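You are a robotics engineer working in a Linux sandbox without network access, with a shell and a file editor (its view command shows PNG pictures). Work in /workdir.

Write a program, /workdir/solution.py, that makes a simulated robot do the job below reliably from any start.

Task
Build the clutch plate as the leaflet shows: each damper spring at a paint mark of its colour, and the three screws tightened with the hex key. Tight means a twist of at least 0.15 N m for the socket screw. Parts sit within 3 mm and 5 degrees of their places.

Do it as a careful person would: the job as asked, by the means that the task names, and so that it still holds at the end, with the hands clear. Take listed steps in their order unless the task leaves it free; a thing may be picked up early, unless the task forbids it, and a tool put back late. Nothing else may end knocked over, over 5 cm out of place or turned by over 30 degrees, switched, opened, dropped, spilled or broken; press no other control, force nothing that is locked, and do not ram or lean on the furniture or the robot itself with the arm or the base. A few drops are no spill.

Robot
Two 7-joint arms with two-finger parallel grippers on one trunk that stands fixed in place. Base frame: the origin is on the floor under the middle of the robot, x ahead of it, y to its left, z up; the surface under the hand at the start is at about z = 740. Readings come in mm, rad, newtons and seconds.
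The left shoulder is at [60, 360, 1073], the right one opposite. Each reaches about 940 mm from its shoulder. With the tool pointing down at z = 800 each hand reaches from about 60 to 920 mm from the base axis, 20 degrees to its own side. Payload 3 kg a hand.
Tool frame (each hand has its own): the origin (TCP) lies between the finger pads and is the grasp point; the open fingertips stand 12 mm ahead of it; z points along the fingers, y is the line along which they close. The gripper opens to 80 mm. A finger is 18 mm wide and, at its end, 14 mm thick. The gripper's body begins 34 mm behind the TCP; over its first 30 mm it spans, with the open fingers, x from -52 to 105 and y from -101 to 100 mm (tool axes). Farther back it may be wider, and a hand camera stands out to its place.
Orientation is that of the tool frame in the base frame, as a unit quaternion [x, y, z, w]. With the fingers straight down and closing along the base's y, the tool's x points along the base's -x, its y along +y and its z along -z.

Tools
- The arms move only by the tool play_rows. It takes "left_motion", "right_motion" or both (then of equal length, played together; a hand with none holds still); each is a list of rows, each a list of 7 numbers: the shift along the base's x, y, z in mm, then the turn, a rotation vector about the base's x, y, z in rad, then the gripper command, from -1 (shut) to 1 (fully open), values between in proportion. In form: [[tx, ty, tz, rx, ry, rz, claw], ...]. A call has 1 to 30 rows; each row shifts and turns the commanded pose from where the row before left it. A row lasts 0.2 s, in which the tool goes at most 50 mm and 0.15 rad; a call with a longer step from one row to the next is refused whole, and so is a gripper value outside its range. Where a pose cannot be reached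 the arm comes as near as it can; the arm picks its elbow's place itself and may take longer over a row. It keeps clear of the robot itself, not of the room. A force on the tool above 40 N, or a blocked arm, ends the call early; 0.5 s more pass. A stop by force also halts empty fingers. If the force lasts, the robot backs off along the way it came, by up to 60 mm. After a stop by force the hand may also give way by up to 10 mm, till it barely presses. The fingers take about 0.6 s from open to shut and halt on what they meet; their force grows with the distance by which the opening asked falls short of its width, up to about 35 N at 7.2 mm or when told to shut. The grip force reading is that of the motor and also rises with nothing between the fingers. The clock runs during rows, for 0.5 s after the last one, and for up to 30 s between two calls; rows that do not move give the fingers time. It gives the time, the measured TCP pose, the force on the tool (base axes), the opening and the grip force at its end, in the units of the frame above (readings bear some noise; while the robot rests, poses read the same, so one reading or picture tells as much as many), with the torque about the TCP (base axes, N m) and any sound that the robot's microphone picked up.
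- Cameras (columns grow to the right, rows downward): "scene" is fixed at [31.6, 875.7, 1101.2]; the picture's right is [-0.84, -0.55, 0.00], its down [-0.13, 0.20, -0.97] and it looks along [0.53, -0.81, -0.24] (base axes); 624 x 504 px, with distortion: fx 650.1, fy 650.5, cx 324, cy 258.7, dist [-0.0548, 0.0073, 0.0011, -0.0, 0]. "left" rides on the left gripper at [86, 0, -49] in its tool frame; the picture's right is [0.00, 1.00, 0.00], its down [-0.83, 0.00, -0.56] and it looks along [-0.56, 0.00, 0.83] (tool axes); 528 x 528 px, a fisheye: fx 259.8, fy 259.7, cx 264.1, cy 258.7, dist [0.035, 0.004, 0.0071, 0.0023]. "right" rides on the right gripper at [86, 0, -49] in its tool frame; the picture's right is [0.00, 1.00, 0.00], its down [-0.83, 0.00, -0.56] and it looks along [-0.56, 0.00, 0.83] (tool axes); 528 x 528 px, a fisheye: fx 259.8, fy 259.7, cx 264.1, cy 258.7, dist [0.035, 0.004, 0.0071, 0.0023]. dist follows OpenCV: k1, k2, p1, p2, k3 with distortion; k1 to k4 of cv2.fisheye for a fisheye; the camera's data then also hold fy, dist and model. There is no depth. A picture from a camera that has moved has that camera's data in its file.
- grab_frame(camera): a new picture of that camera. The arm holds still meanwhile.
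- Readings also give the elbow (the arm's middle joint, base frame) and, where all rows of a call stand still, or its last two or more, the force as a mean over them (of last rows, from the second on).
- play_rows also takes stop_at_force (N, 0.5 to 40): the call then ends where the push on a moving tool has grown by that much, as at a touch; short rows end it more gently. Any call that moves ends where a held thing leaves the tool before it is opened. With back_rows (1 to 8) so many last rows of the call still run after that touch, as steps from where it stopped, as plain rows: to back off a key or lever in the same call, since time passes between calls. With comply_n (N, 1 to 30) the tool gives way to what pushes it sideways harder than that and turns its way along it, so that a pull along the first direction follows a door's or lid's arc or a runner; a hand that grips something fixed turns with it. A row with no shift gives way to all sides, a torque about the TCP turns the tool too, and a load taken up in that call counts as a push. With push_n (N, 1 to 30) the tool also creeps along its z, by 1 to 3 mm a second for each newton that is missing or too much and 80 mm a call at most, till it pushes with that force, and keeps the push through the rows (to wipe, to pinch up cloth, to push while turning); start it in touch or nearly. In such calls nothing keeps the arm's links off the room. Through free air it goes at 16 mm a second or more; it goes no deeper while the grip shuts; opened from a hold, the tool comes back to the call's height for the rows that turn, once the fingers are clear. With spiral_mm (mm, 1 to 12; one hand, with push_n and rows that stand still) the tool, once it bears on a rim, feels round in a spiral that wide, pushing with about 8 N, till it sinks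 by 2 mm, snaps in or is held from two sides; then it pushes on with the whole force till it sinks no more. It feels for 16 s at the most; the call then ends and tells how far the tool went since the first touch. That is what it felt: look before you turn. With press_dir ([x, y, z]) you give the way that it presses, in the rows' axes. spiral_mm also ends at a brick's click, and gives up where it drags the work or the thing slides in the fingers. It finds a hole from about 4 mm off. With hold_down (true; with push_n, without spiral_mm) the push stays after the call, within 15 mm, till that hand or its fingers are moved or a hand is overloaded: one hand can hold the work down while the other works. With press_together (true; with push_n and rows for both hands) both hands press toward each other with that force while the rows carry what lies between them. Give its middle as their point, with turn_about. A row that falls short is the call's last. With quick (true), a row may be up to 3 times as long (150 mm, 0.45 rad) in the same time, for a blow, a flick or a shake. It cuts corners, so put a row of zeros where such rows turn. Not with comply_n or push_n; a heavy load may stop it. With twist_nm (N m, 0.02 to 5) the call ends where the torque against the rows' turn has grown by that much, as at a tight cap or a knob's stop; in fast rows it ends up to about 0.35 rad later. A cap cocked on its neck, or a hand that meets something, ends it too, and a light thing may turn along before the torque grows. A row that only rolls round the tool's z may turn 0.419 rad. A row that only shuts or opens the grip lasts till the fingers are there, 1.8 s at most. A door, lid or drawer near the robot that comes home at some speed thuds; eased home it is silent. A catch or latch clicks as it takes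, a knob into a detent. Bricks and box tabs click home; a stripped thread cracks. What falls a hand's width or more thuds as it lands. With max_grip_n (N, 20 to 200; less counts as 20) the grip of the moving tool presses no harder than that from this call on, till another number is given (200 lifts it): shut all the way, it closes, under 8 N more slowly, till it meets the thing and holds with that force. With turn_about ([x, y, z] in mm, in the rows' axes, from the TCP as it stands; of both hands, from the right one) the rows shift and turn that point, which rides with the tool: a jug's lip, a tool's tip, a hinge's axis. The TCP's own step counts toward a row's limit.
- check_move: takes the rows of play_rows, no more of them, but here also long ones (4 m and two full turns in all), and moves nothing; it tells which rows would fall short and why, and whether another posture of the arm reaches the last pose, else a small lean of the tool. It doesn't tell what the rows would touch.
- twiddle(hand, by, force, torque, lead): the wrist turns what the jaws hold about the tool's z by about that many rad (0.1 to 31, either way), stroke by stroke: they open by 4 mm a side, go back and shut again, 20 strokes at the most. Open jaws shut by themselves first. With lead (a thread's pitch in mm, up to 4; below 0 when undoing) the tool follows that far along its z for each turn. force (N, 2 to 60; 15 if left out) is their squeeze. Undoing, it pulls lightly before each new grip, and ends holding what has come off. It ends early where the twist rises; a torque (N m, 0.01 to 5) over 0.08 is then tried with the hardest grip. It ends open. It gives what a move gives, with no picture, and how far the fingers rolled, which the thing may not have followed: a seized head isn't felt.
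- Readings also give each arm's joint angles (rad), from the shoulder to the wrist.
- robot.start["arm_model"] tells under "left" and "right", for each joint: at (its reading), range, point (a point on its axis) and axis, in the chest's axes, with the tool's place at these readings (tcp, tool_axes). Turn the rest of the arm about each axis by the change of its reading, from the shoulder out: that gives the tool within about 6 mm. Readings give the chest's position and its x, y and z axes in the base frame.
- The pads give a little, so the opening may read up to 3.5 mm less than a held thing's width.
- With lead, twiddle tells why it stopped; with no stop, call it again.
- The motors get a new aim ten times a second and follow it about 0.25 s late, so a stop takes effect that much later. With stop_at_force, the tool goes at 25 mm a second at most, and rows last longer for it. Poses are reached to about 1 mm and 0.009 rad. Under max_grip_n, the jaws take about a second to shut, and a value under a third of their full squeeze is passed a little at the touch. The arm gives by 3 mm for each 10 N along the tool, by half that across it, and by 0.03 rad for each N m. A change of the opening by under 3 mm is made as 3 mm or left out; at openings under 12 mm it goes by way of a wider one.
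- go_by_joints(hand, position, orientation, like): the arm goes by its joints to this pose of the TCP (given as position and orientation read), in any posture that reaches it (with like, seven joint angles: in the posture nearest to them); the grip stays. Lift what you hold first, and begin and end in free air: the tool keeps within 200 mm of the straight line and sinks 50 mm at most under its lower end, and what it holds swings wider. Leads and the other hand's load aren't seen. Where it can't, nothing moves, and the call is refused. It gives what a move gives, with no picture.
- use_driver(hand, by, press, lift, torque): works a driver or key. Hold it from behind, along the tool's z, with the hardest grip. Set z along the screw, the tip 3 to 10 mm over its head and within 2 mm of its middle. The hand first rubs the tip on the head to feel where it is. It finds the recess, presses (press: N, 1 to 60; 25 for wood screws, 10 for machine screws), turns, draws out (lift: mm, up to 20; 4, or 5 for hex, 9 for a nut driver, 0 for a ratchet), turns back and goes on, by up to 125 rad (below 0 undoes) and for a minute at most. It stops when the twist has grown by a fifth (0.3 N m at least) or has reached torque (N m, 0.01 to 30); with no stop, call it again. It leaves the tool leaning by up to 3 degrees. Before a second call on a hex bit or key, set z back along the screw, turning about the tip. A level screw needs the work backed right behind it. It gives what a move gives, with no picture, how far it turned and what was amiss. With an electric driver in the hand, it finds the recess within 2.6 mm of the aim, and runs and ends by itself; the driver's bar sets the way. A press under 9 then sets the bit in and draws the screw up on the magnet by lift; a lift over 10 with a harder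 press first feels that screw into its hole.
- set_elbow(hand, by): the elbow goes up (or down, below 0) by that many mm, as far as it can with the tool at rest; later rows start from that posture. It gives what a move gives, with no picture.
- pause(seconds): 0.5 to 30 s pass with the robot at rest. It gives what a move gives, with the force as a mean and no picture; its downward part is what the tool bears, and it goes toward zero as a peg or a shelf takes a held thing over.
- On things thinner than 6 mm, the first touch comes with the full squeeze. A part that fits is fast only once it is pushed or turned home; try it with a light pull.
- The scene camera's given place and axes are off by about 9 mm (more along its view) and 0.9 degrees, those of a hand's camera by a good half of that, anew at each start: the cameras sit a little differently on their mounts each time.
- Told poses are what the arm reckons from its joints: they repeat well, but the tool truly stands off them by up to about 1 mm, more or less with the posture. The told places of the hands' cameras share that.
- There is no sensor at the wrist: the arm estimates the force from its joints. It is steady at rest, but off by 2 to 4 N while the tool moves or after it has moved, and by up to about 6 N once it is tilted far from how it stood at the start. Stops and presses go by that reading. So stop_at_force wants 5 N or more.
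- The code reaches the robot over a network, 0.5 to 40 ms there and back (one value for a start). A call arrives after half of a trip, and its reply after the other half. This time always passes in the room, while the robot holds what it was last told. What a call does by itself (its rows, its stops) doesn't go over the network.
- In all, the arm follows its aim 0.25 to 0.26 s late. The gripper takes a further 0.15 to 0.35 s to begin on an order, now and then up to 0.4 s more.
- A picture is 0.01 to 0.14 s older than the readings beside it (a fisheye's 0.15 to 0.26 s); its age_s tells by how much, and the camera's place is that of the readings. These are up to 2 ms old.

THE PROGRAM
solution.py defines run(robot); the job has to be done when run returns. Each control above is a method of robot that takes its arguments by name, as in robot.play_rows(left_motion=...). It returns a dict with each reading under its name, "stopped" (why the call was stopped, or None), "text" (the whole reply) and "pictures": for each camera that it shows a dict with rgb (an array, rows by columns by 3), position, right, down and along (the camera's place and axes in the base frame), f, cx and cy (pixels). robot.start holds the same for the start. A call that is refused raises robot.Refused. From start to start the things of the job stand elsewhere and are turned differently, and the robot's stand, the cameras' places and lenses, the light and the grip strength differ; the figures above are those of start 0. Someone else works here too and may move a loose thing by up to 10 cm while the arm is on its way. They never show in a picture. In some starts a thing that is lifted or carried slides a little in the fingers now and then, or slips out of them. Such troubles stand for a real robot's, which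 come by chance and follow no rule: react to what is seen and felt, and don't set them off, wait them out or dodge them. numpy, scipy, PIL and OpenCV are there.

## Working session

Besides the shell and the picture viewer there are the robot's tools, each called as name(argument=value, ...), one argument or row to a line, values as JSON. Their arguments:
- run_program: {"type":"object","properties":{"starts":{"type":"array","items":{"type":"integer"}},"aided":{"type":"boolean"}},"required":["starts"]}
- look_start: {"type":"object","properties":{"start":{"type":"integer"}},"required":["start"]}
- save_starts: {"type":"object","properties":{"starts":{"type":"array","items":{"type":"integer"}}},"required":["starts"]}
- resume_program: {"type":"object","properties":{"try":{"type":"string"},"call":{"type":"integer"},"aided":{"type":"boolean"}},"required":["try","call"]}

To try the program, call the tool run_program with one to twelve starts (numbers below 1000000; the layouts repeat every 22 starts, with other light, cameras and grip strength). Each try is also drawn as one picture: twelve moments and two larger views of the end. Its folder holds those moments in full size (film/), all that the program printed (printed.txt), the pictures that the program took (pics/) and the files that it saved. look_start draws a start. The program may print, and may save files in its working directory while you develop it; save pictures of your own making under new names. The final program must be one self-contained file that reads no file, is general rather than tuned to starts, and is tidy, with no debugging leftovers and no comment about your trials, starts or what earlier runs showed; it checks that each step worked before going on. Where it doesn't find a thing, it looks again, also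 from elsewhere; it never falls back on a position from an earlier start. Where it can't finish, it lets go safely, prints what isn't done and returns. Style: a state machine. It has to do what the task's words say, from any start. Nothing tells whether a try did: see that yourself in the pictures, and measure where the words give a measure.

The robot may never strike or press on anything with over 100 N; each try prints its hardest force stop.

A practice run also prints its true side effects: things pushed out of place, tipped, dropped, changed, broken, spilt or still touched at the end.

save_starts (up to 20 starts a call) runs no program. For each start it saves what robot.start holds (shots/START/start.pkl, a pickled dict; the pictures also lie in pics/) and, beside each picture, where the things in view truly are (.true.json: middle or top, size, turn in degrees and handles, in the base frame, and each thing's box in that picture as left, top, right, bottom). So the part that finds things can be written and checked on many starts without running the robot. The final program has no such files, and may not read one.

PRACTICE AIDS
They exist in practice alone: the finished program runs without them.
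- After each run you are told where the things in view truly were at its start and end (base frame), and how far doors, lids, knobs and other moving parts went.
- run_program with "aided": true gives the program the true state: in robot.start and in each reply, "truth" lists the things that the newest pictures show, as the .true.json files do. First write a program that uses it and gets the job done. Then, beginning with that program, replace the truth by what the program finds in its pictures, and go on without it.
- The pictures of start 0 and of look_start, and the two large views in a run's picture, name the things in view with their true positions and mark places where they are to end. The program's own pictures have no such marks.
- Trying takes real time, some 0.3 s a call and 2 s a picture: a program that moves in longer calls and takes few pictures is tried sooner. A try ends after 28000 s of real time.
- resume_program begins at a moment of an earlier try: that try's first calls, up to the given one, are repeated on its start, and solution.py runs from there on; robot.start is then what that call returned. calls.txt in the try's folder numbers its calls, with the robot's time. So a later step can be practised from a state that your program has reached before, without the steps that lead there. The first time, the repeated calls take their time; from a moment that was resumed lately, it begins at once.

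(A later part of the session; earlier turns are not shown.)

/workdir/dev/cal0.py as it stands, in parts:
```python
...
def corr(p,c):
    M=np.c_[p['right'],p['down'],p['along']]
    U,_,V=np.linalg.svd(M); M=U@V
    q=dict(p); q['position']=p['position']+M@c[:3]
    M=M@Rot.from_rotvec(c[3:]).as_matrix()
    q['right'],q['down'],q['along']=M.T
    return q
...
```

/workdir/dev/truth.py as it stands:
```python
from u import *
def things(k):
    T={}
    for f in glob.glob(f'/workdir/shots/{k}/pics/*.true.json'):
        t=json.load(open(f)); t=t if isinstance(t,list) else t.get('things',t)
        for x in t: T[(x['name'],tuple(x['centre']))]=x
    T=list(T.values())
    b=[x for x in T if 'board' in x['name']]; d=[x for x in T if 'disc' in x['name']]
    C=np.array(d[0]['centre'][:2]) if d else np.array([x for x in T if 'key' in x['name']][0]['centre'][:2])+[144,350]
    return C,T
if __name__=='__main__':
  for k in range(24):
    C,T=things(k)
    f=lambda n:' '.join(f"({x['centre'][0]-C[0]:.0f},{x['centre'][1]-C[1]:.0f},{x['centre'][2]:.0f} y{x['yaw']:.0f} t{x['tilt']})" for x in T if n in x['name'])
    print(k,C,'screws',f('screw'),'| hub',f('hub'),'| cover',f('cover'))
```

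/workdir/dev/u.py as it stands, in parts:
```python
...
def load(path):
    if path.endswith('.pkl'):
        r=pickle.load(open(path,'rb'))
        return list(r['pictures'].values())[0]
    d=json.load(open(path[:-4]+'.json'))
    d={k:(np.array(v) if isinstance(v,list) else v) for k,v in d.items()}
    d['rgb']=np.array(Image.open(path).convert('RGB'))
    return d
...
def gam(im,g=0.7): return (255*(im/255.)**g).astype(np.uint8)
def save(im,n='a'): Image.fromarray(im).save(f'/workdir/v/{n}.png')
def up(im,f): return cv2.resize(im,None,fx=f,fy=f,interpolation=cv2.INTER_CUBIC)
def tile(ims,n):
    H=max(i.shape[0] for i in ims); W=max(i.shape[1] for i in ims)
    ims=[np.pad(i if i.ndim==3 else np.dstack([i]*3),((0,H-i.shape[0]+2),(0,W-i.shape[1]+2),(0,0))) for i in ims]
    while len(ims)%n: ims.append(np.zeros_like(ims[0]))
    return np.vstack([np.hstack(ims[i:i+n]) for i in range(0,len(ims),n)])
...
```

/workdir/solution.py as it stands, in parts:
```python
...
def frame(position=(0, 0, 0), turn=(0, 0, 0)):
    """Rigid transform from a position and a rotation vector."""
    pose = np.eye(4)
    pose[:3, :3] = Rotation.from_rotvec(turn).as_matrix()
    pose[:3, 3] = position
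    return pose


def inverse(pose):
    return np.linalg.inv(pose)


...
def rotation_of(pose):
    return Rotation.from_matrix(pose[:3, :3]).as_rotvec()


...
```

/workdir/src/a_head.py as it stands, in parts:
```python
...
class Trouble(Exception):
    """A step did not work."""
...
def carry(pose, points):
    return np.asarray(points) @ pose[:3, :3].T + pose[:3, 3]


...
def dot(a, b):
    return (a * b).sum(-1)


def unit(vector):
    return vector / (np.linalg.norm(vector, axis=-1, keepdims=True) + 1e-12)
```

View /workdir/v/a.png

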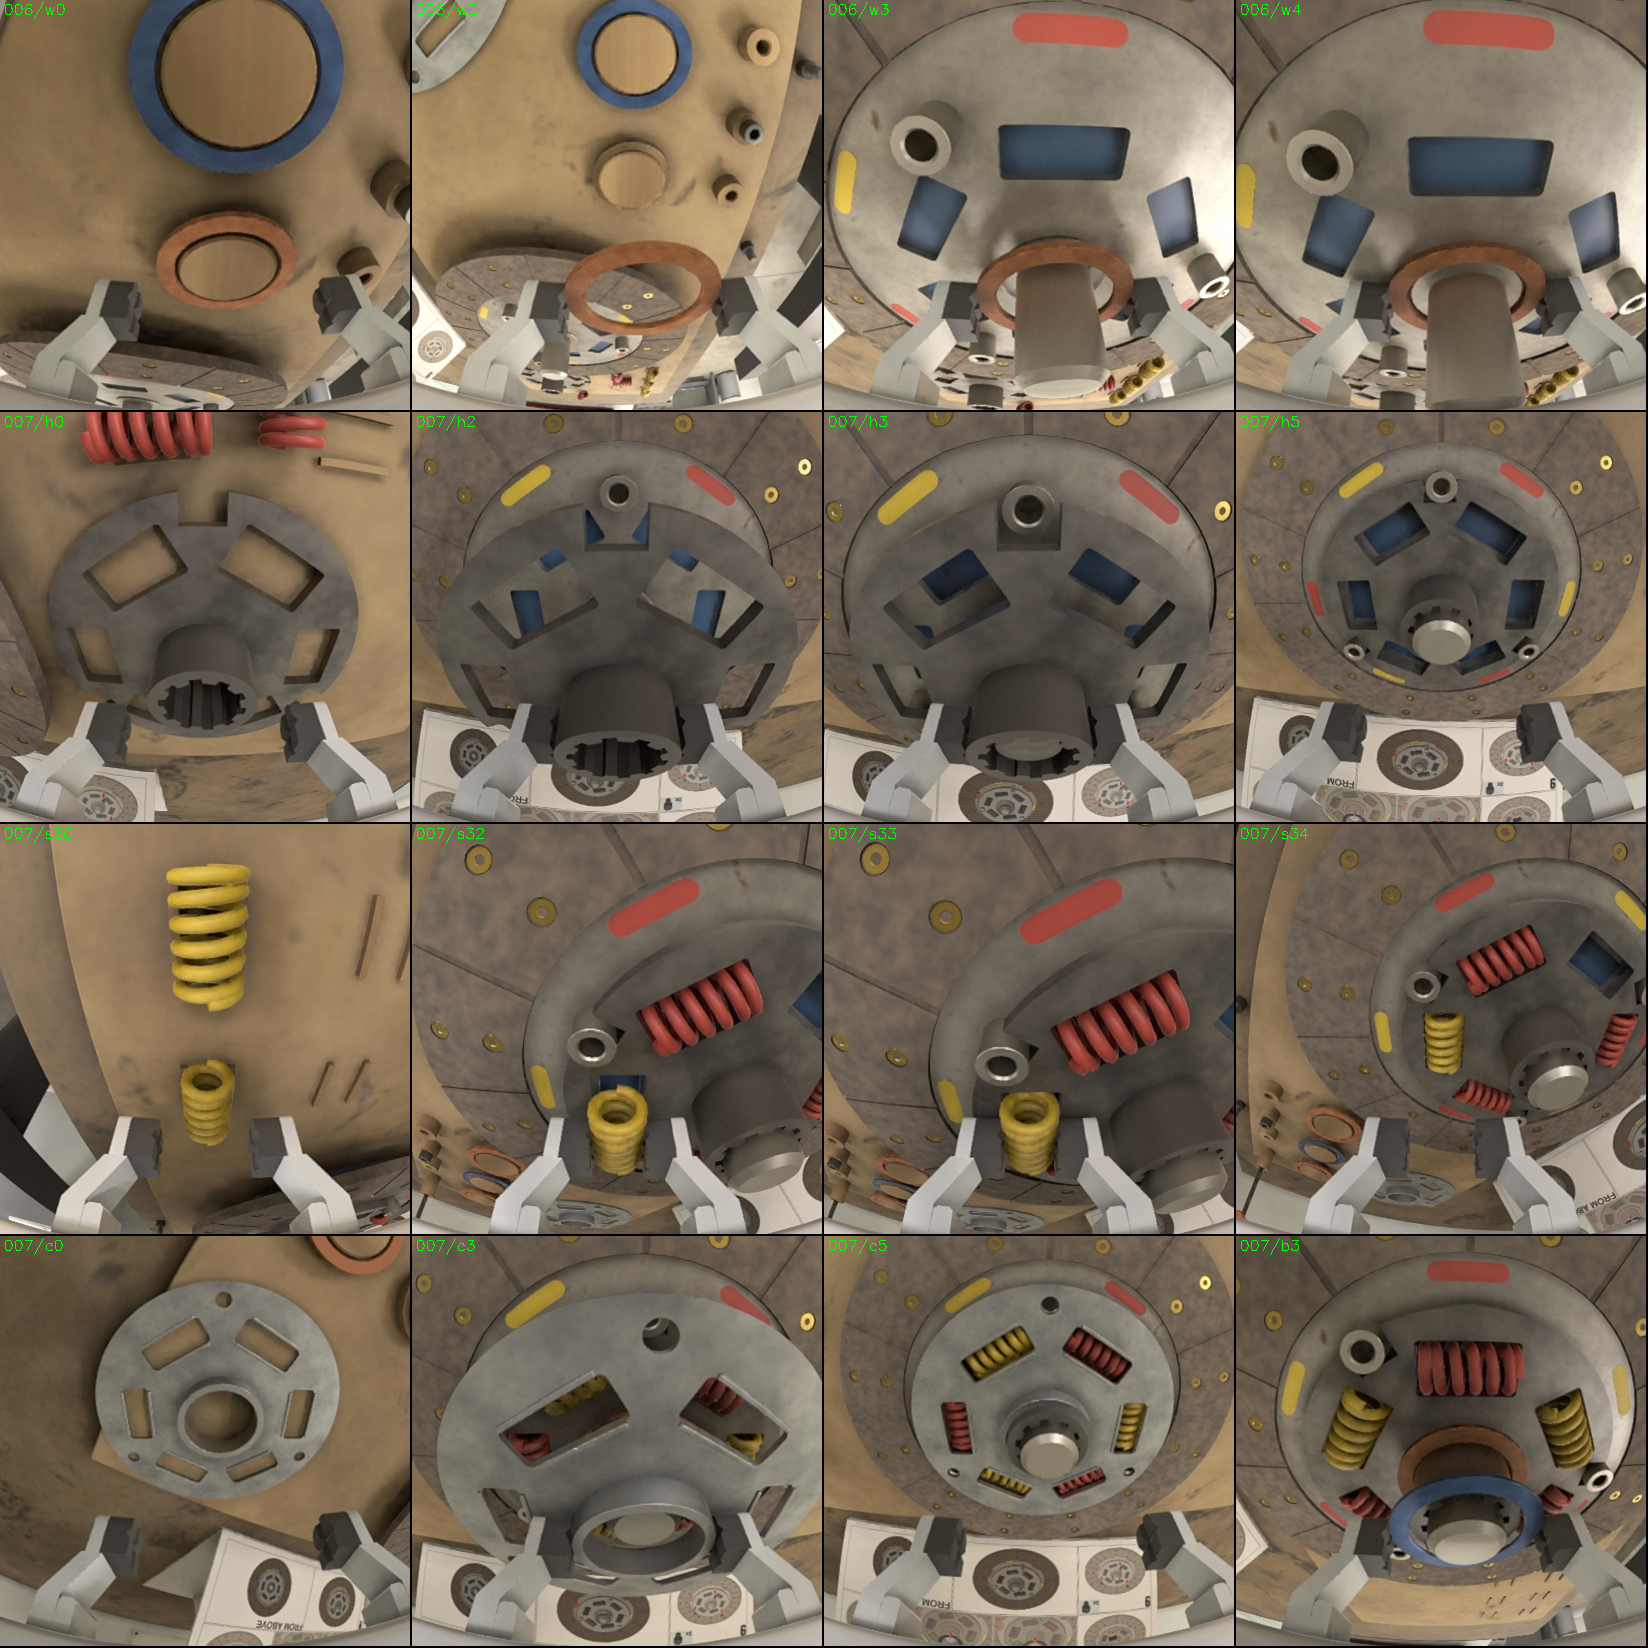

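```bash
cd /workdir/dev; cat > t8.py <<'E'
import sys; sys.path.insert(0,'/workdir')
from solution import *
np.set_printoptions(precision=4,suppress=True,linewidth=200)
def cam(p):
    T=np.eye(4); T[:3,:3]=Rotation.from_matrix(np.c_[p['right'],p['down'],p['along']]).as_matrix(); T[:3,3]=p['position']; return T
def tool(s,h): return frame(s[h+'_position'],Rotation.from_quat(s[h+'_orientation']).as_rotvec())
for k in [1,2,5]:
    s=pickle.load(open(f'../runs/011_start{k}/start.pkl','rb'))
    for h in ['left','right']:
        p=s['pictures'][h]; M=inverse(tool(s,h))@cam(p); print(k,h,'start',M[:3,3],rotation_of(M),p['f'],p['cx'],p['cy'])
        for n in ['cal0','cal1','cal2','survey']:
            r=pickle.load(open(f'../runs/011_start{k}/{h}_{n}.pkl','rb')); p=r['pictures'][h]
            M=inverse(tool(r['state'],h))@cam(p); print('    ',n,M[:3,3],rotation_of(M))
print({k:v for k,v in p.items() if k!='rgb'}); print(r['state']['right_orientation'],r['taken'])
E
python t8.py
```

```text
1 left start [ 86.5   0.9 -49.3] [-0.4673 -0.4686  1.519 ] 259.8 264.1 258.7
     cal0 [ 86.6498  -0.4699 -49.5406] [-0.4689 -0.4675  1.5169]
     cal1 [ 86.4363   0.6044 -49.5177] [-0.4671 -0.4693  1.5196]
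     cal2 [ 85.0742   0.8189 -49.1459] [-0.4673 -0.4688  1.5212]
     survey [ 86.0041   0.4    -49.1444] [-0.4683 -0.4675  1.5182]
1 right start [ 86.2992   0.4726 -49.    ] [-0.4674 -0.4686  1.5196] 259.8 264.1 258.7
     cal0 [ 85.7718  -0.3545 -49.325 ] [-0.4676 -0.466   1.5177]
     cal1 [ 85.9883   0.059  -49.2344] [-0.4676 -0.4693  1.5199]
     cal2 [ 85.8336   0.3598 -48.8579] [-0.4659 -0.4681  1.5221]
     survey [ 86.0014   0.3    -49.3721] [-0.4662 -0.4666  1.518 ]
2 left start [ 86.9016   0.7262 -49.4   ] [-0.4661 -0.4676  1.5179] 259.8 264.1 258.7
     cal0 [ 86.6833  -0.9592 -48.9328] [-0.4694 -0.4697  1.5158]
     cal1 [ 86.8116   0.345  -49.4434] [-0.465  -0.4699  1.5187]
     cal2 [ 85.4745   0.8849 -49.3121] [-0.4655 -0.4663  1.5212]
     survey [ 86.7038   0.1528 -49.5472] [-0.4654 -0.4659  1.5184]
2 right start [ 86.4005  -0.2252 -48.9995] [-0.4659 -0.4671  1.5189] 259.8 264.1 258.7
     cal0 [ 85.8689  -0.3735 -49.1   ] [-0.4675 -0.4695  1.517 ]
     cal1 [ 86.2289   0.7045 -48.9834] [-0.4643 -0.4686  1.5209]
     cal2 [ 85.8602   0.6186 -49.2422] [-0.4661 -0.4668  1.5216]
     survey [ 86.6952   0.0755 -48.6537] [-0.4679 -0.4716  1.5188]
5 left start [ 85.3988   0.3273 -48.9286] [-0.4678 -0.471   1.5184] 259.8 264.1 258.7
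     cal0 [ 86.6169   0.3389 -49.2599] [-0.4723 -0.4689  1.517 ]
     cal1 [ 85.799    0.7228 -48.654 ] [-0.4679 -0.4688  1.5215]
     cal2 [ 85.024   -0.3962 -49.3109] [-0.4638 -0.4678  1.5195]
     survey [ 85.3007   0.2732 -49.4718] [-0.4676 -0.4689  1.5195]
5 right start [ 85.7      0.0714 -49.    ] [-0.4677 -0.4698  1.5202] 259.8 264.1 258.7
     cal0 [ 86.2182  -0.0514 -49.0901] [-0.4696 -0.4681  1.5174]
     cal1 [ 85.7022   0.306  -48.8444] [-0.4659 -0.4694  1.5199]
     cal2 [ 85.92    -0.0639 -49.    ] [-0.4661 -0.4665  1.5187]
     survey [ 86.1998   0.1724 -48.9   ] [-0.4655 -0.4686  1.5192]
{'position': array([ 417. , -190.3, 1033.2]), 'right': array([-0.0021,  1.    , -0.0021]), 'down': array([0.8274, 0.0029, 0.5616]), 'along': array([ 0.5616, -0.0006, -0.8274]), 'f': 259.8, 'cx': 264.1, 'cy': 258.7, 'fy': 259.7, 'dist': array([0.035 , 0.004 , 0.0071, 0.0023]), 'model': 'fisheye', 'age_s': 0.178}
[-0.001, 1.0, 0.0, 0.0] 
```

```bash
cd /workdir/src; cat > b_vision.py <<'E'


# ---------------------------------------------------------------- pictures

class View:
    """A picture with its lens and the pose of its camera."""

    def __init__(self, picture, pose, gain=1.0):
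        self.lens = picture
        self.rgb = picture['rgb'].astype(np.float32) * np.float32(gain)
        self.pose = pose

    @property
    def eye(self):
        return self.pose[:3, 3]

    def project(self, points):
        lens, k = self.lens, self.lens['dist']
        x, y, z = np.moveaxis((points - self.eye) @ self.pose[:3, :3], -1, 0)
        across = np.hypot(x, y) + 1e-9
        if lens['model'] == 'fisheye':
            angle = np.arctan2(across, z)
            scale = angle * np.polyval([*k[::-1], 1], angle ** 2) / across
        else:
            scale = np.polyval([k[1], k[0], 1], (across / z) ** 2) / z
        return np.stack([lens['cx'] + lens['f'] * scale * x, lens['cy'] + lens['fy'] * scale * y], -1)

    def colours(self, pixels):
        return cv2.remap(self.rgb, pixels.astype(np.float32), None, cv2.INTER_LINEAR)

    def flat(self, centre, half, step):
        """The picture as it falls on a level square: grid points and their colours."""
        ticks = np.arange(-int(half / step), int(half / step) + 1) * step
        grid = centre + ticks[:, None, None] * X + ticks[None, :, None] * Y
        return grid, self.colours(self.project(grid))


def told_pose(picture):
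    axes = np.c_[picture['right'], picture['down'], picture['along']]
    return frame(picture['position'], Rotation.from_matrix(axes).as_rotvec())


def hue(colours, tint):
    """How much of the tint a colour has, whatever its brightness."""
    return np.log(colours + 8) @ np.float32(tint)


def find_edges(view, points, normals, tint, reach):
    """Near each outline point, the pixel where the tint falls off most sharply outward."""
    pixels = view.project(points)
    ways = unit(view.project(points + 0.1 * normals) - pixels)
    steps = np.arange(-reach - 2, reach + 2.1, 0.5)
    along = np.array([-1, 0, 1])[:, None, None] * (ways @ [[0, 1], [-1, 0]])
    strips = np.mean([view.colours((pixels + side)[:, None] + steps[:, None] * ways[:, None]) for side in along], 0)
    slope = ndimage.gaussian_filter1d(strips, 1.6, axis=1, order=1, mode='nearest')
    slope = np.linalg.norm(slope, axis=2) if tint is None else -slope @ unit(np.array(tint, float))
    slope /= strips.mean((1, 2))[:, None] + 10
    peak = (slope / (1 + (steps / (1.5 * reach)) ** 2))[:, 2:-2].argmax(1) + 2
    before, top, after = (slope[np.arange(len(peak)), peak + i] for i in (-1, 0, 1))
    fraction = np.clip(0.5 * (after - before) / np.maximum(2 * top - before - after, 1e-9), -1, 1)
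    inside = (np.minimum(pixels, np.array(view.rgb.shape[1::-1]) - pixels) > reach + 3).all(1)
    weights = np.clip(top / 0.02, 0, 1) * inside * (top >= np.maximum(before, after))
    return pixels + (steps[peak] + 0.5 * fraction)[:, None] * ways, ways, weights


def robust_fit(misfit, count, scale):
    """Least squares that gives little weight to outliers."""
    return least_squares(misfit, np.zeros(count), loss='cauchy', f_scale=scale, max_nfev=8).x


def moved(pose, change):
    """The pose shifted (mm) and turned (hundredths of a radian) about its own axes."""
    return pose @ frame(change[:3], change[3:] / 100)


def fit(views, shape, pose, play, reaches=(6, 3, 2)):
    """Fit a shape's outline to the pictures. play: how far each of its six freedoms may go.

    Returns the pose and the share of the outline that lies on edges."""
    play = np.array(play, float)
    spread = np.diag(play)[:, play > 0]
    start, change = pose, np.zeros(spread.shape[1])
    for reach in reaches:
        pose = moved(start, spread @ change)
        found = []
        for view in views:
            points, normals, tint = shape.outline(carry(inverse(pose), view.eye))
            edges = find_edges(view, carry(pose, points), normals @ pose[:3, :3].T, tint, reach)
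            found.append((view, points, *edges))

        def gaps(extra):
            trial = moved(start, spread @ (change + extra))
            return np.concatenate([dot(view.project(carry(trial, points)) - edges, ways)
                                   for view, points, edges, ways, _ in found])

        weights = np.concatenate([item[-1] for item in found])
        change = change + robust_fit(lambda extra: np.r_[weights * gaps(extra), 0.3 * (change + extra)],
                                     len(change), reach / 5)
    return moved(start, spread @ change), np.mean(weights * (np.abs(gaps(0 * change)) < 1))
E
cat > c_shapes.py <<'E'


# ---------------------------------------------------------------- the parts' outlines

RED, YELLOW, BLUE, DARK = (1, -0.7, -0.3), (0.4, 0.6, -1), (-1, 0, 1), (-0.5, -0.4, -0.1)
SIXTHS = np.radians(np.arange(30, 390, 60))
THIRDS = np.radians([60, 180, 300])


def heading(angle):
    angle = np.asarray(angle, float)
    return np.stack([np.cos(angle), np.sin(angle), 0 * angle], -1)


def circle(radius, centre=(0, 0, 0)):
    """Outline points with their outward normals; a negative radius makes a hole."""
    ways = heading(np.linspace(0, 2 * np.pi, int(16 + 1.5 * abs(radius)), endpoint=False))
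    return np.c_[centre + radius * ways, ways]


def window(angle, radius, length, width):
    """Outline of an oblong hole that lies across the given heading."""
    rows = [(radius + side * width / 2, t, 0, -side, 0, 0) for side in (-1, 1) for t in np.linspace(-0.4, 0.4, 8) * length]
    rows += [(radius + t, side * length / 2, 0, 0, -side, 0) for side in (-1, 1) for t in np.linspace(-0.33, 0.33, 6) * width]
    return carry(frame(turn=angle * Z), np.reshape(rows, (-1, 3))).reshape(-1, 6)


def paint_mark(angle):
    ways = np.linspace(0, 2 * np.pi, 16, endpoint=False) + np.pi / 16
    turns = np.r_[np.sign(np.sin(ways)), np.tile(np.linspace(-0.7, 0.7, 4), 2)] * 0.121 + angle
    normals = heading(turns + np.r_[ways, np.repeat([0, np.pi], 4)])
    return np.c_[85.4 * heading(turns) + 3.75 * normals, normals]


class Plate:
    """A flat part; its origin is the middle of its top face."""

    def __init__(self, rims, thickness, tint, folds, boss=None):
        self.rims, self.thickness, self.tint, self.folds, self.boss = np.vstack(rims), thickness, tint, folds, boss

    def outline(self, eye):
        points, normals = self.rims[:, :3].copy(), self.rims[:, 3:]
        points[dot(normals, eye - points) > 0, 2] -= self.thickness
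        sight = unit(eye - points)
        normals = unit(normals * sight[:, 2:] - Z * dot(normals, sight)[:, None])
        seen = np.ones(len(points), bool)
        if self.boss:
            radius, height = self.boss
            for level in np.linspace(0.2, 1, 5) * height:
                crossing = points + sight * ((level - points[:, 2]) / sight[:, 2])[:, None]
                seen &= np.hypot(crossing[:, 0], crossing[:, 1]) > radius + 1.5
        return points[seen], normals[seen], self.tint


MARKS = Plate([paint_mark(a) for a in SIXTHS], 0, (1, 0, -1), 6, (15, 46))
E
cd ../dev; cat > lib.py <<'E'
import sys,pickle,glob,json,time
src=''.join(open(f).read() for f in sorted(glob.glob('/workdir/src/[a-z]_*.py')))
open('/workdir/dev/_sol.py','w').write(src)
from _sol import *
import _sol as S
from u import save,tile,label,gam,up
np.set_printoptions(precision=2,suppress=True,linewidth=200)
def rec(path):
    r=pickle.load(open(f'/workdir/runs/{path}.pkl','rb')); h=list(r['pictures'])[0]; s=r['state']
    return r['pictures'][h],(frame(s[h+'_position'],Rotation.from_quat(s[h+'_orientation']).as_rotvec()) if h!='scene' else None),r
def overlay(view,sets,centre=None,half=100,f=3,g=0.7):
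    if centre is None: x0=y0=0; im=view.rgb
    else:
        u,v=np.round(view.project(np.array(centre,float))).astype(int); x0,y0=u-half,v-half
        im=np.pad(view.rgb,((300,300),(300,300),(0,0)))[y0+300:y0+300+2*half,x0+300:x0+300+2*half]
    im=gam(up(np.clip(im,0,255).astype(np.uint8),f),g)
    for pts,col in zip(sets,[(0,255,0),(255,0,255),(0,255,255),(255,255,255)]*9):
        for q in (view.project(pts)-[x0,y0]+0.5)*f-0.5:
            x,y=np.round(q).astype(int)
            if 0<=x<im.shape[1]-1 and 0<=y<im.shape[0]-1: im[y:y+2,x:x+2]=col
    return im
def outl(view,shape,pose): return carry(pose,shape.outline(carry(inverse(pose),view.eye))[0])
E
cat > t9.py <<'E'
from lib import *
from cal0 import corr
cal=pickle.load(open('cal0.pkl','rb'))
ims=[]
for h in ['right','left']:
    V=[];T=[];Cm=[];P=[]
    for i in range(10):
        p,tool,r=rec(f'005_start0/cal_{h}{i}'); v=View(p,told_pose(corr(p,cal[h])))
        t=time.time(); pose,q=fit([v],MARKS,frame([547,70,778]),[5,5,5,5,5,5]); t=time.time()-t
        M=inverse(tool)@told_pose(p)
        print(h,i,tool[:3,3],pose[:3,3],rotation_of(pose)*100,round(q,2),'cam-tcp',told_pose(p)[:3,3]-carry(tool,[86,0,-49]),round(t,3))
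        V.append(v);T.append(tool);Cm.append(told_pose(p));P.append(pose)
        if i<3: ims.append(overlay(v,[outl(v,MARKS,pose)],[547,70,778],130,2))
    pts=85.4*heading(SIXTHS); obs=[v.project(carry(p,pts)) for v,p in zip(V,P)]
    M0=inverse(T[0])@Cm[0]; M0[:3,3]=[86,0,-49]
    mix=[]
    for t,c in zip(T,Cm):
        m=c@inverse(M0); m[:3,3]=t[:3,3]; mix.append(m)
    for name,TT in [('cam',[c@inverse(M0) for c in Cm]),('tcp',T),('mix',mix)]:
        def f(x):
            out=[]
            for v,t,o in zip(V,TT,obs):
                v.pose=t@moved(M0,x[:6]); out.append(v.project(carry(moved(frame([547,70,778]),np.r_[x[6:9],0,0,x[9]]),pts))-o)
            return np.ravel(out)
        r=least_squares(f,np.zeros(10)); print(name,r.x,r.fun.std().round(3))
save(tile(ims,3))
E
python t9.py
```

```text
right 0 [537.9  69.5 893.7] [545.92  69.6  778.54] [-0.08  0.06 -0.28] 0.73 cam-tcp [-0.3  -0.1  -0.17] 0.023
right 1 [555.2  70.3 949.3] [546.07  69.65 778.83] [-0.15 -0.11 -0.22] 0.81 cam-tcp [-0.19 -0.05  0.1 ] 0.029
right 2 [548.3  71.4 877.8] [546.05  69.51 778.44] [-0.08  0.19 -0.19] 0.68 cam-tcp [-0.13 -0.15  0.15] 0.023
right 3 [547.1  66.5 885.9] [546.11  69.71 778.28] [-0.07  0.37 -0.14] 0.74 cam-tcp [-0.33  0.09 -0.06] 0.023
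right 4 [542.2  75.3 893.8] [546.4   69.65 778.31] [-0.17  0.55 -0.15] 0.8 cam-tcp [-0.19 -0.2  -0.09] 0.025
right 5 [555.2  84.3 920.4] [546.1   69.85 778.77] [-0.09 -0.16 -0.16] 0.81 cam-tcp [-0.32 -0.15  0.1 ] 0.025
right 6 [548.   68.5 876.9] [545.98  69.82 778.79] [-0.26 -0.01 -0.2 ] 0.74 cam-tcp [-0.1  -0.05  0.16] 0.021
right 7 [546.1  79.4 893.3] [546.24  69.98 778.82] [-0.41  0.03 -0.15] 0.74 cam-tcp [ 0.05 -0.07  0.22] 0.02
right 8 [482.5  69.7 903.6] [545.9   69.27 778.65] [ 0.03 -0.08 -0.14] 0.77 cam-tcp [-0.35 -0.52  0.04] 0.021
right 9 [559.7  70.1 860.5] [546.01  69.69 778.51] [-0.11  0.06 -0.16] 0.72 cam-tcp [-0.3  -0.26 -0.07] 0.021
cam [-10.14   1.04   4.28  -0.8    0.38   0.54  -0.85  -0.35   0.31  -0.17] 0.182
tcp [-10.32   1.06   4.29  -0.76   0.52   0.24  -0.59   0.06   0.31   0.16] 0.207
mix [-10.28   1.03   4.26  -0.8    0.49   0.37  -0.64  -0.09   0.37   0.02] 0.165
left 0 [537.3  69.2 894. ] [545.2   70.2  778.58] [ 0.09 -0.05  0.36] 0.7 cam-tcp [-1.1  0.1  0.2] 0.024
left 1 [554.4  69.3 949.8] [545.72  69.89 778.75] [ 0.09 -0.03  0.12] 0.79 cam-tcp [-0.7  -0.28  0.15] 0.022
left 2 [547.8  68.  877.7] [545.45  70.21 778.62] [-0.13 -0.01  0.39] 0.76 cam-tcp [-0.83 -0.1   0.22] 0.023
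left 3 [545.7  73.2 885.5] [545.6   70.43 778.8 ] [-0.3   0.09  0.35] 0.77 cam-tcp [-0.84 -0.19  0.24] 0.022
left 4 [541.1  64.5 894.6] [545.88  70.28 778.81] [-0.25  0.18  0.4 ] 0.73 cam-tcp [-0.84 -0.05  0.12] 0.021
left 5 [554.   55.5 920.5] [545.69  70.29 778.99] [-0.43  0.01  0.3 ] 0.78 cam-tcp [-0.75  0.09  0.44] 0.021
left 6 [547.3  70.2 876.8] [545.43  69.77 778.55] [-0.01  0.02  0.32] 0.72 cam-tcp [-1.14 -0.04  0.35] 0.024
left 7 [545.7  60.3 893.9] [545.66  69.97 778.53] [0.2  0.24 0.37] 0.74 cam-tcp [-0.78 -0.    0.2 ] 0.025
left 8 [481.7  69.6 903.9] [545.25  69.96 778.44] [-0.13 -0.02  0.41] 0.75 cam-tcp [-0.88  0.11  0.32] 0.039
left 9 [559.2  69.5 861.1] [545.41  70.16 778.71] [-0.06  0.04  0.4 ] 0.69 cam-tcp [-0.8  -0.1   0.23] 0.025
cam [-0.24 -2.86  6.17 -0.18 -0.19 -0.22 -1.35  0.08  0.08  0.37] 0.151
tcp [ 0.42 -2.44  5.9  -0.21 -0.53  0.34 -0.39  0.26  0.19 -0.19] 0.185
mix [-0.05 -2.6   6.   -0.15 -0.3  -0.04 -0.46  0.18 -0.02  0.16] 0.162
```

View /workdir/v/a.png

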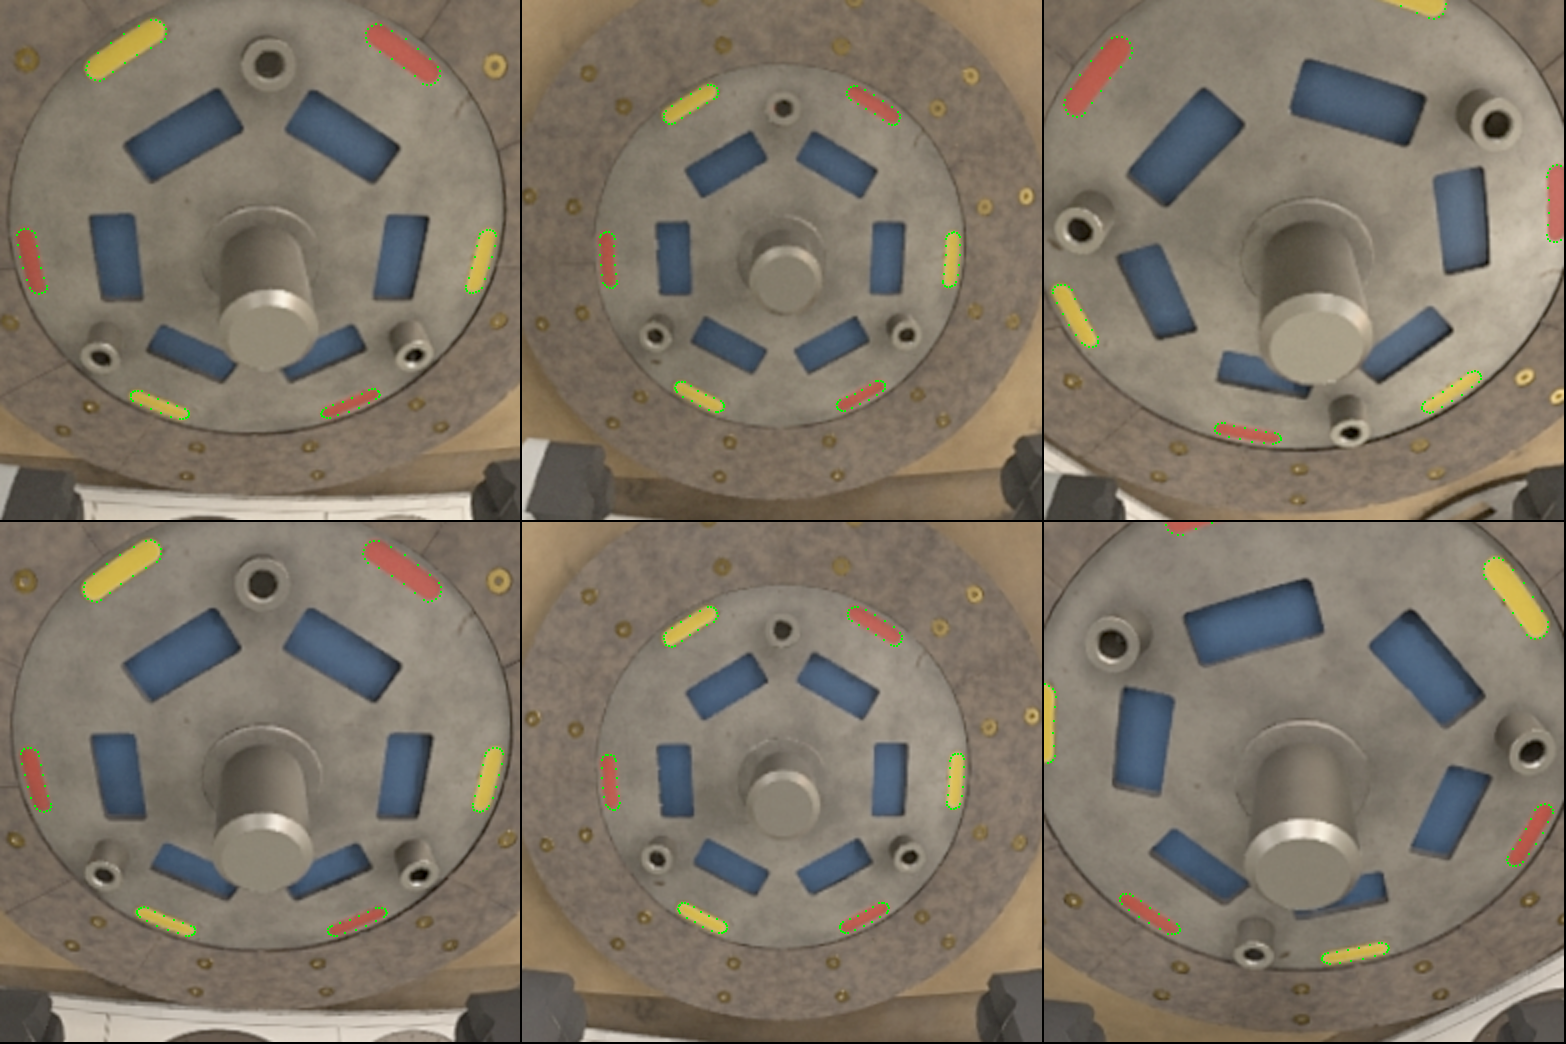

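```bash
cd /workdir/src; python - <<'E'
s=open('c_shapes.py').read()
old=s[s.index('def paint_mark'):s.index('class Plate')]
new='''def paint_mark(angle):
    normals = heading(np.r_[(np.arange(12) + 0.5) * np.pi / 6, np.repeat([0, np.pi], 5)])
    along = np.r_[np.sign(normals[:12, 1]), np.tile(np.linspace(-0.8, 0.8, 5), 2)]
    return turned(np.c_[MARK_RADIUS * X + 10.3 * along[:, None] * Y + 3.5 * normals, normals], angle)


'''
s=s.replace(old,new)
s=s.replace("    return carry(frame(turn=angle * Z), np.reshape(rows, (-1, 3))).reshape(-1, 6)","    return turned(rows, angle)")
s=s.replace('''def circle(''','''def turned(outline, angle):
    return carry(frame(turn=angle * Z), np.reshape(outline, (-1, 3))).reshape(-1, 6)


def circle(''')
s=s.replace("THIRDS = np.radians([60, 180, 300])","THIRDS = np.radians([60, 180, 300])\nMARK_RADIUS, WINDOW_RADIUS, POST_RADIUS = 85.5, 52.0, 70.0")
s+='''WINDOWS = Plate([window(a, WINDOW_RADIUS, 36.6, 16) for a in SIXTHS], 0, (1, 0, -1), 6, (15, 46))
WASHER = Plate([circle(29), circle(-21.5)], 3, RED, None)
BLUE_RING = Plate([circle(29), circle(-21.5)], 2, BLUE, None)
HUB_RIM = circle(74)[np.cos(3 * np.arctan2(*circle(74)[:, 1::-1].T)) > -0.88]
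HUB = Plate([HUB_RIM, *[window(a, WINDOW_RADIUS, 36.6, 20.6) for a in SIXTHS],
             *[window(a, 68, 16.5, 10)[np.r_[:8, 16:28]] for a in THIRDS]], 6, (-1, -0.3, 0.8), 3, (21.5, 26))
COVER = Plate([circle(80), *[window(a, WINDOW_RADIUS, 37, 16) for a in SIXTHS],
               *[circle(-4.3, POST_RADIUS * heading(a)) for a in THIRDS]], 2.5, (-1, 0.2, 1), 3, (26, 11.5))
'''
open('c_shapes.py','w').write(s)
s=open('b_vision.py').read()
s+='''

def spot(view, shape, centre, half, step=2.0):
    """Search a square round centre for a flat shape. Returns its pose and a score up to 1."""
    cells = int(np.abs(shape.rims[:, :2]).max() / step * 1.1) + 2
    grid, colours = view.flat(centre, half + cells * step, step)
    tone = hue(colours, shape.tint)
    slopes = np.dstack([ndimage.gaussian_filter(tone, 1.2, order=order) for order in ((1, 0), (0, 1))])
    slopes /= np.linalg.norm(slopes, axis=2, keepdims=True) + 0.02
    best = (-1, None)
    for yaw in np.arange(0, 2 * np.pi / shape.folds, 0.06) if shape.folds else [0]:
        rims = turned(shape.rims, yaw)
        template = np.zeros((2 * cells + 1, 2 * cells + 1, 2), np.float32)
        np.add.at(template, tuple((rims[:, :2].T / step).round().astype(int) + cells), -rims[:, 3:5] / len(rims))
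        _, score, _, (column, row) = cv2.minMaxLoc(cv2.matchTemplate(slopes, template, cv2.TM_CCORR))
        if score > best[0]:
            best = (score, frame(grid[row + cells, column + cells], yaw * Z))
    return best[::-1]
'''
open('b_vision.py','w').write(s)
E
cd ../dev; cat > t10.py <<'E'
from lib import *
from truth import things
for k in range(24):
    s=pickle.load(open(f'../shots/{k}/start.pkl','rb')); C=things(k)[0]; out=''
    t=time.time()
    for c in ['scene','left','right']:
        p=s['pictures'][c]; pose,sc=spot(View(p,told_pose(p)),WINDOWS,np.array([600,0,778.]),260,3)
        out+=f' {c} {pose[:2,3]-C} {np.degrees(rotation_of(pose)[2]):.0f} {sc:.2f}'
    print(k,out,round(time.time()-t,2))
E
python t10.py
```

```text
0  scene [-31.  53.] 0 0.58 left [-1. -1.] 0 0.81 right [-7.  8.] 0 0.72 0.28
1  scene [18. -1.] 0 0.86 left [-6. -4.] 0 0.64 right [-3. -4.] 0 0.81 0.29
2  scene [ 24. -18.] 0 0.69 left [-12.  15.] 0 0.76 right [-9. -6.] 0 0.71 0.27
3  scene [10. -7.] 0 0.81 left [-8. -1.] 0 0.84 right [-2.  2.] 0 0.85 0.27
4  scene [ -23. -310.] 41 0.34 left [-2. -1.] 0 0.78 right [-5.  2.] 0 0.86 0.28
5  scene [-1. -1.] 0 0.86 left [-10.   5.] 0 0.76 right [ 8. -1.] 0 0.85 0.29
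6  scene [-19.   8.] 0 0.72 left [-4.  8.] 0 0.79 right [-1.  2.] 0 0.77 0.27
7  scene [ 4. -1.] 0 0.74 left [-2. -4.] 0 0.78 right [-5.  2.] 0 0.85 0.28
8  scene [-14.   1.] 0 0.85 left [-14.   1.] 0 0.83 right [4. 1.] 0 0.84 0.29
9  scene [4. 8.] 0 0.81 left [-2. 11.] 0 0.74 right [ 7. -1.] 0 0.84 0.28
10  scene [ 25. -13.] 0 0.85 left [7. 5.] 0 0.81 right [-5.  2.] 0 0.83 0.27
11  scene [ -9. -17.] 0 0.79 left [ 3. 13.] 0 0.75 right [-9.  4.] 0 0.76 0.29
12  scene [-11. -16.] 58 0.78 left [-5.  5.] 0 0.85 right [ -5. -10.] 0 0.79 0.28
13  scene [ 6. -4.] 0 0.86 left [ 3. -4.] 0 0.86 right [ 6. -1.] 0 0.81 0.28
14  scene [-4. 15.] 0 0.69 left [5. 3.] 0 0.79 right [-4. -3.] 0 0.86 0.28
15  scene [-11.  28.] 0 0.76 left [-2.  7.] 0 0.70 right [ 1. -5.] 0 0.78 0.29
16  scene [-7. -5.] 0 0.86 left [-10.  -2.] 0 0.84 right [ 5. -8.] 0 0.82 0.28
17  scene [-22.   2.] 0 0.86 left [-1. -7.] 0 0.81 right [2. 5.] 0 0.85 0.28
18  scene [ 0. 16.] 3 0.71 left [0. 1.] 0 0.82 right [ 3. -2.] 0 0.81 0.28
19  scene [-10.  10.] 0 0.71 left [-4. -8.] 0 0.76 right [-4. -8.] 0 0.85 0.3
20  scene [ -4. -24.] 0 0.73 left [ -4. -12.] 0 0.81 right [-4. -3.] 0 0.85 0.23
21  scene [-4.  9.] 0 0.87 left [-7.  0.] 0 0.81 right [ 8. -9.] 0 0.83 0.24
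22  scene [ 2. 14.] 0 0.71 left [-1.  2.] 0 0.82 right [-1.  5.] 0 0.82 0.24
23  scene [ 0. -7.] 0 0.76 left [  6. -10.] 0 0.64 right [-15.   5.] 0 0.81 0.22
```

```bash
cd /workdir/src; python - <<'E'
s=open('b_vision.py').read()
old=s[s.index("        if lens['model'] == 'fisheye':"):s.index("        return np.stack([lens['cx']")]
s=s.replace(old,"""        angle = np.arctan2(across, z)
        scale = angle * np.polyval([*k[::-1], 1], angle ** 2) / across
""")
s=s.replace('"""A picture with its lens and the pose of its camera."""','"""A hand camera\'s fisheye picture with the pose of the camera."""')
s+='''

def calibrate(views, tools, mount, disc):
    """Find the camera's true place on the hand, and the disc, from views of the paint marks."""
    marks = MARK_RADIUS * heading(SIXTHS)
    sightings = []
    for view in views:
        rough, _ = spot(view, WINDOWS, disc[:3, 3], 40)
        pose, share = fit([view], MARKS, frame(rough[:3, 3], rotation_of(disc)), [10, 10, 10, 4, 4, 6], (8, 5, 3, 2))
        if share < 0.45:
            raise Trouble('the paint marks are not in sight')
        sightings.append(view.project(carry(pose, marks)))

    def misfit(change):
        places = carry(moved(disc, np.r_[change[6:8], 0, 0, 0, change[8]]), marks)
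        for view, tool in zip(views, tools):
            view.pose = tool @ moved(mount, change)
        return np.ravel([view.project(places) - seen for view, seen in zip(views, sightings)])

    change = least_squares(lambda c: np.r_[misfit(c), 0.02 * c], np.zeros(9)).x
    if misfit(change).std() > 0.7:
        raise Trouble('the views of the disc do not agree')
    return moved(mount, change[:6]), moved(disc, np.r_[change[6:8], 0, 0, 0, change[8]]), misfit(change).std()
'''
s=s.replace("frame(change[:3], change[3:] / 100)","frame(change[:3], change[3:6] / 100)")
open('b_vision.py','w').write(s)
E
cd ../dev; cat > t11.py <<'E'
from lib import *
from truth import things
K=[1,2,5,6,7,8,9,10,11,13,14,19]; CAL={}
for k in K:
    s=pickle.load(open(f'../runs/011_start{k}/start.pkl','rb')); C=things(k)[0]
    for h in['left','right']:
        mount=inverse(frame(s[h+'_position'],Rotation.from_quat(s[h+'_orientation']).as_rotvec()))@told_pose(s['pictures'][h])
        R=[rec(f'011_start{k}/{h}_cal{i}') for i in range(3)]
        V=[View(p,t@mount) for p,t,r in R]
        m,d,e=calibrate(V,[t for p,t,r in R],mount,frame([*(C+[7,-6]),778.3]))
        grey=np.median(np.concatenate([v.colours(v.project(carry(d,32*heading(np.arange(60)/60*6.28))[None]))[0] for v in V]),0)
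        grey2=[np.median(v.colours(v.project(carry(d,np.r_[32*heading(np.arange(60)/60*6.28),72*heading(np.arange(60)/60*6.28)])[None]))[0],0).round() for v in V]
        print(k,h,(inverse(mount)@m)[:3,3],rotation_of(inverse(mount)@m)*100,'disc',d[:2,3]-C,rotation_of(d)[2].round(4),e.round(2),*grey2)
        CAL[k,h]=(m,d,np.median(grey2,0))
pickle.dump(CAL,open('cal.pkl','wb'))
E
python t11.py
```

```text
1 left [5.64 1.89 5.25] [-0.39 -1.26  0.65] disc [-0.66 -0.45] -0.0138 0.14 [101.  95.  84.] [93. 88. 76.] [99. 94. 82.]
1 right [0.83 0.96 5.38] [0.04 0.98 0.33] disc [0.01 0.37] -0.0011 0.28 [68. 68. 61.] [78. 78. 69.] [74. 74. 66.]
2 left [ -4.34   2.3  -11.02] [-1.11  0.53 -0.44] disc [-0.09 -0.36] 0.0013 0.14 [94. 84. 71.] [102.  93.  77.] [106.  97.  82.]
2 right [-2.03  4.55 -5.01] [ 0.18  1.69 -0.96] disc [-0.35  0.27] 0.0221 0.18 [94. 77. 62.] [102.  84.  69.] [102.  84.  68.]
5 left [-0.93  4.1   0.59] [-0.24  0.64 -1.32] disc [-0.5  -0.13] 0.0071 0.16 [80. 77. 67.] [75. 72. 61.] [92. 88. 77.]
5 right [ 3.46 -2.91 -2.45] [ 0.72  0.36 -1.16] disc [-0.02  0.74] 0.0004 0.22 [82. 75. 63.] [85. 77. 65.] [84. 77. 65.]
6 left [ 3.63  6.09 -5.43] [ 0.2  -0.47  0.68] disc [-0.74  0.59] 0.0036 0.21 [82. 75. 64.] [82. 76. 64.] [91. 83. 72.]
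6 right [-2.4   1.92  5.33] [0.38 0.82 0.31] disc [ 0.49 -0.22] 0.0049 0.09 [102.  96.  82.] [104.  98.  84.] [102.  96.  82.]
7 left [-2.31 -0.69  7.33] [-0.22 -0.1   0.51] disc [ 1.06 -0.1 ] -0.0055 0.26 [80. 78. 68.] [84. 83. 70.] [98. 96. 82.]
7 right [-1.82  3.78 -0.63] [ 0.03 -0.45  0.71] disc [-0.46 -0.35] -0.0056 0.08 [88. 83. 72.] [79. 74. 64.] [88. 83. 73.]
8 left [-6.47  1.37 13.35] [-0.37  0.4  -0.9 ] disc [-0.27  1.1 ] 0.0008 0.18 [105.  94.  80.] [104.  94.  78.] [114. 103.  88.]
8 right [-2.53 -1.39 -5.91] [-0.    0.53 -0.93] disc [-0.01  0.55] 0.0076 0.14 [85. 78. 64.] [90. 82. 69.] [92. 84. 70.]
9 left [-0.17  6.29 -7.23] [-0.46 -0.12 -0.02] disc [ 0.11 -0.09] -0.0051 0.1 [100.  95.  82.] [102.  98.  83.] [100.  94.  82.]
9 right [-2.25 -2.33 -6.06] [0.82 0.83 0.07] disc [0.34 0.13] -0.002 0.13 [97. 93. 81.] [97. 94. 81.] [116. 112.  98.]
10 left [ -0.52   0.96 -11.47] [0.37 0.39 0.36] disc [0.43 0.12] -0.0019 0.18 [89. 83. 71.] [89. 83. 70.] [95. 89. 76.]
10 right [1.75 1.89 9.84] [-0.34 -0.41  0.15] disc [0.15 0.12] -0.0014 0.1 [96. 87. 73.] [88. 79. 66.] [88. 81. 67.]
11 left [ -2.52  -1.54 -12.62] [-0.46  0.64 -0.84] disc [-0.18  0.34] 0.0081 0.11 [86. 77. 65.] [85. 76. 63.] [102.  91.  78.]
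11 right [ 2.88  1.24 15.5 ] [-0.33  0.41  0.23] disc [-0.22  0.46] 0.0007 0.19 [116. 103.  84.] [105.  93.  76.] [111.  98.  80.]
13 left [ 6.32 -1.55 -5.08] [-0.78 -0.09  0.63] disc [-0.12 -0.09] -0.0027 0.23 [89. 85. 76.] [88. 85. 74.] [107. 102.  91.]
13 right [ 0.51 -1.32  0.03] [ 0.85  0.91 -1.17] disc [ 0.87 -0.15] 0.0126 0.11 [105. 100.  85.] [99. 93. 80.] [105. 100.  85.]
14 left [-4.38 -4.19 -4.58] [0.33 0.11 0.54] disc [0.41 0.2 ] -0.0071 0.14 [74. 70. 65.] [70. 67. 61.] [99. 95. 89.]
14 right [3.59 1.44 3.23] [-0.07 -0.13 -0.3 ] disc [-0.22  0.19] 0.0026 0.07 [86. 82. 79.] [87. 84. 80.] [85. 81. 78.]
19 left [ 5.52 -1.57  4.95] [-0.23 -0.59 -0.17] disc [0.16 1.38] -0.0017 0.17 [77. 74. 63.] [85. 81. 69.] [96. 91. 79.]
19 right [4.43 3.13 1.38] [ 0.25  1.03 -0.71] disc [-0.35  0.31] 0.0121 0.1 [85. 79. 65.] [85. 80. 66.] [91. 84. 71.]
```

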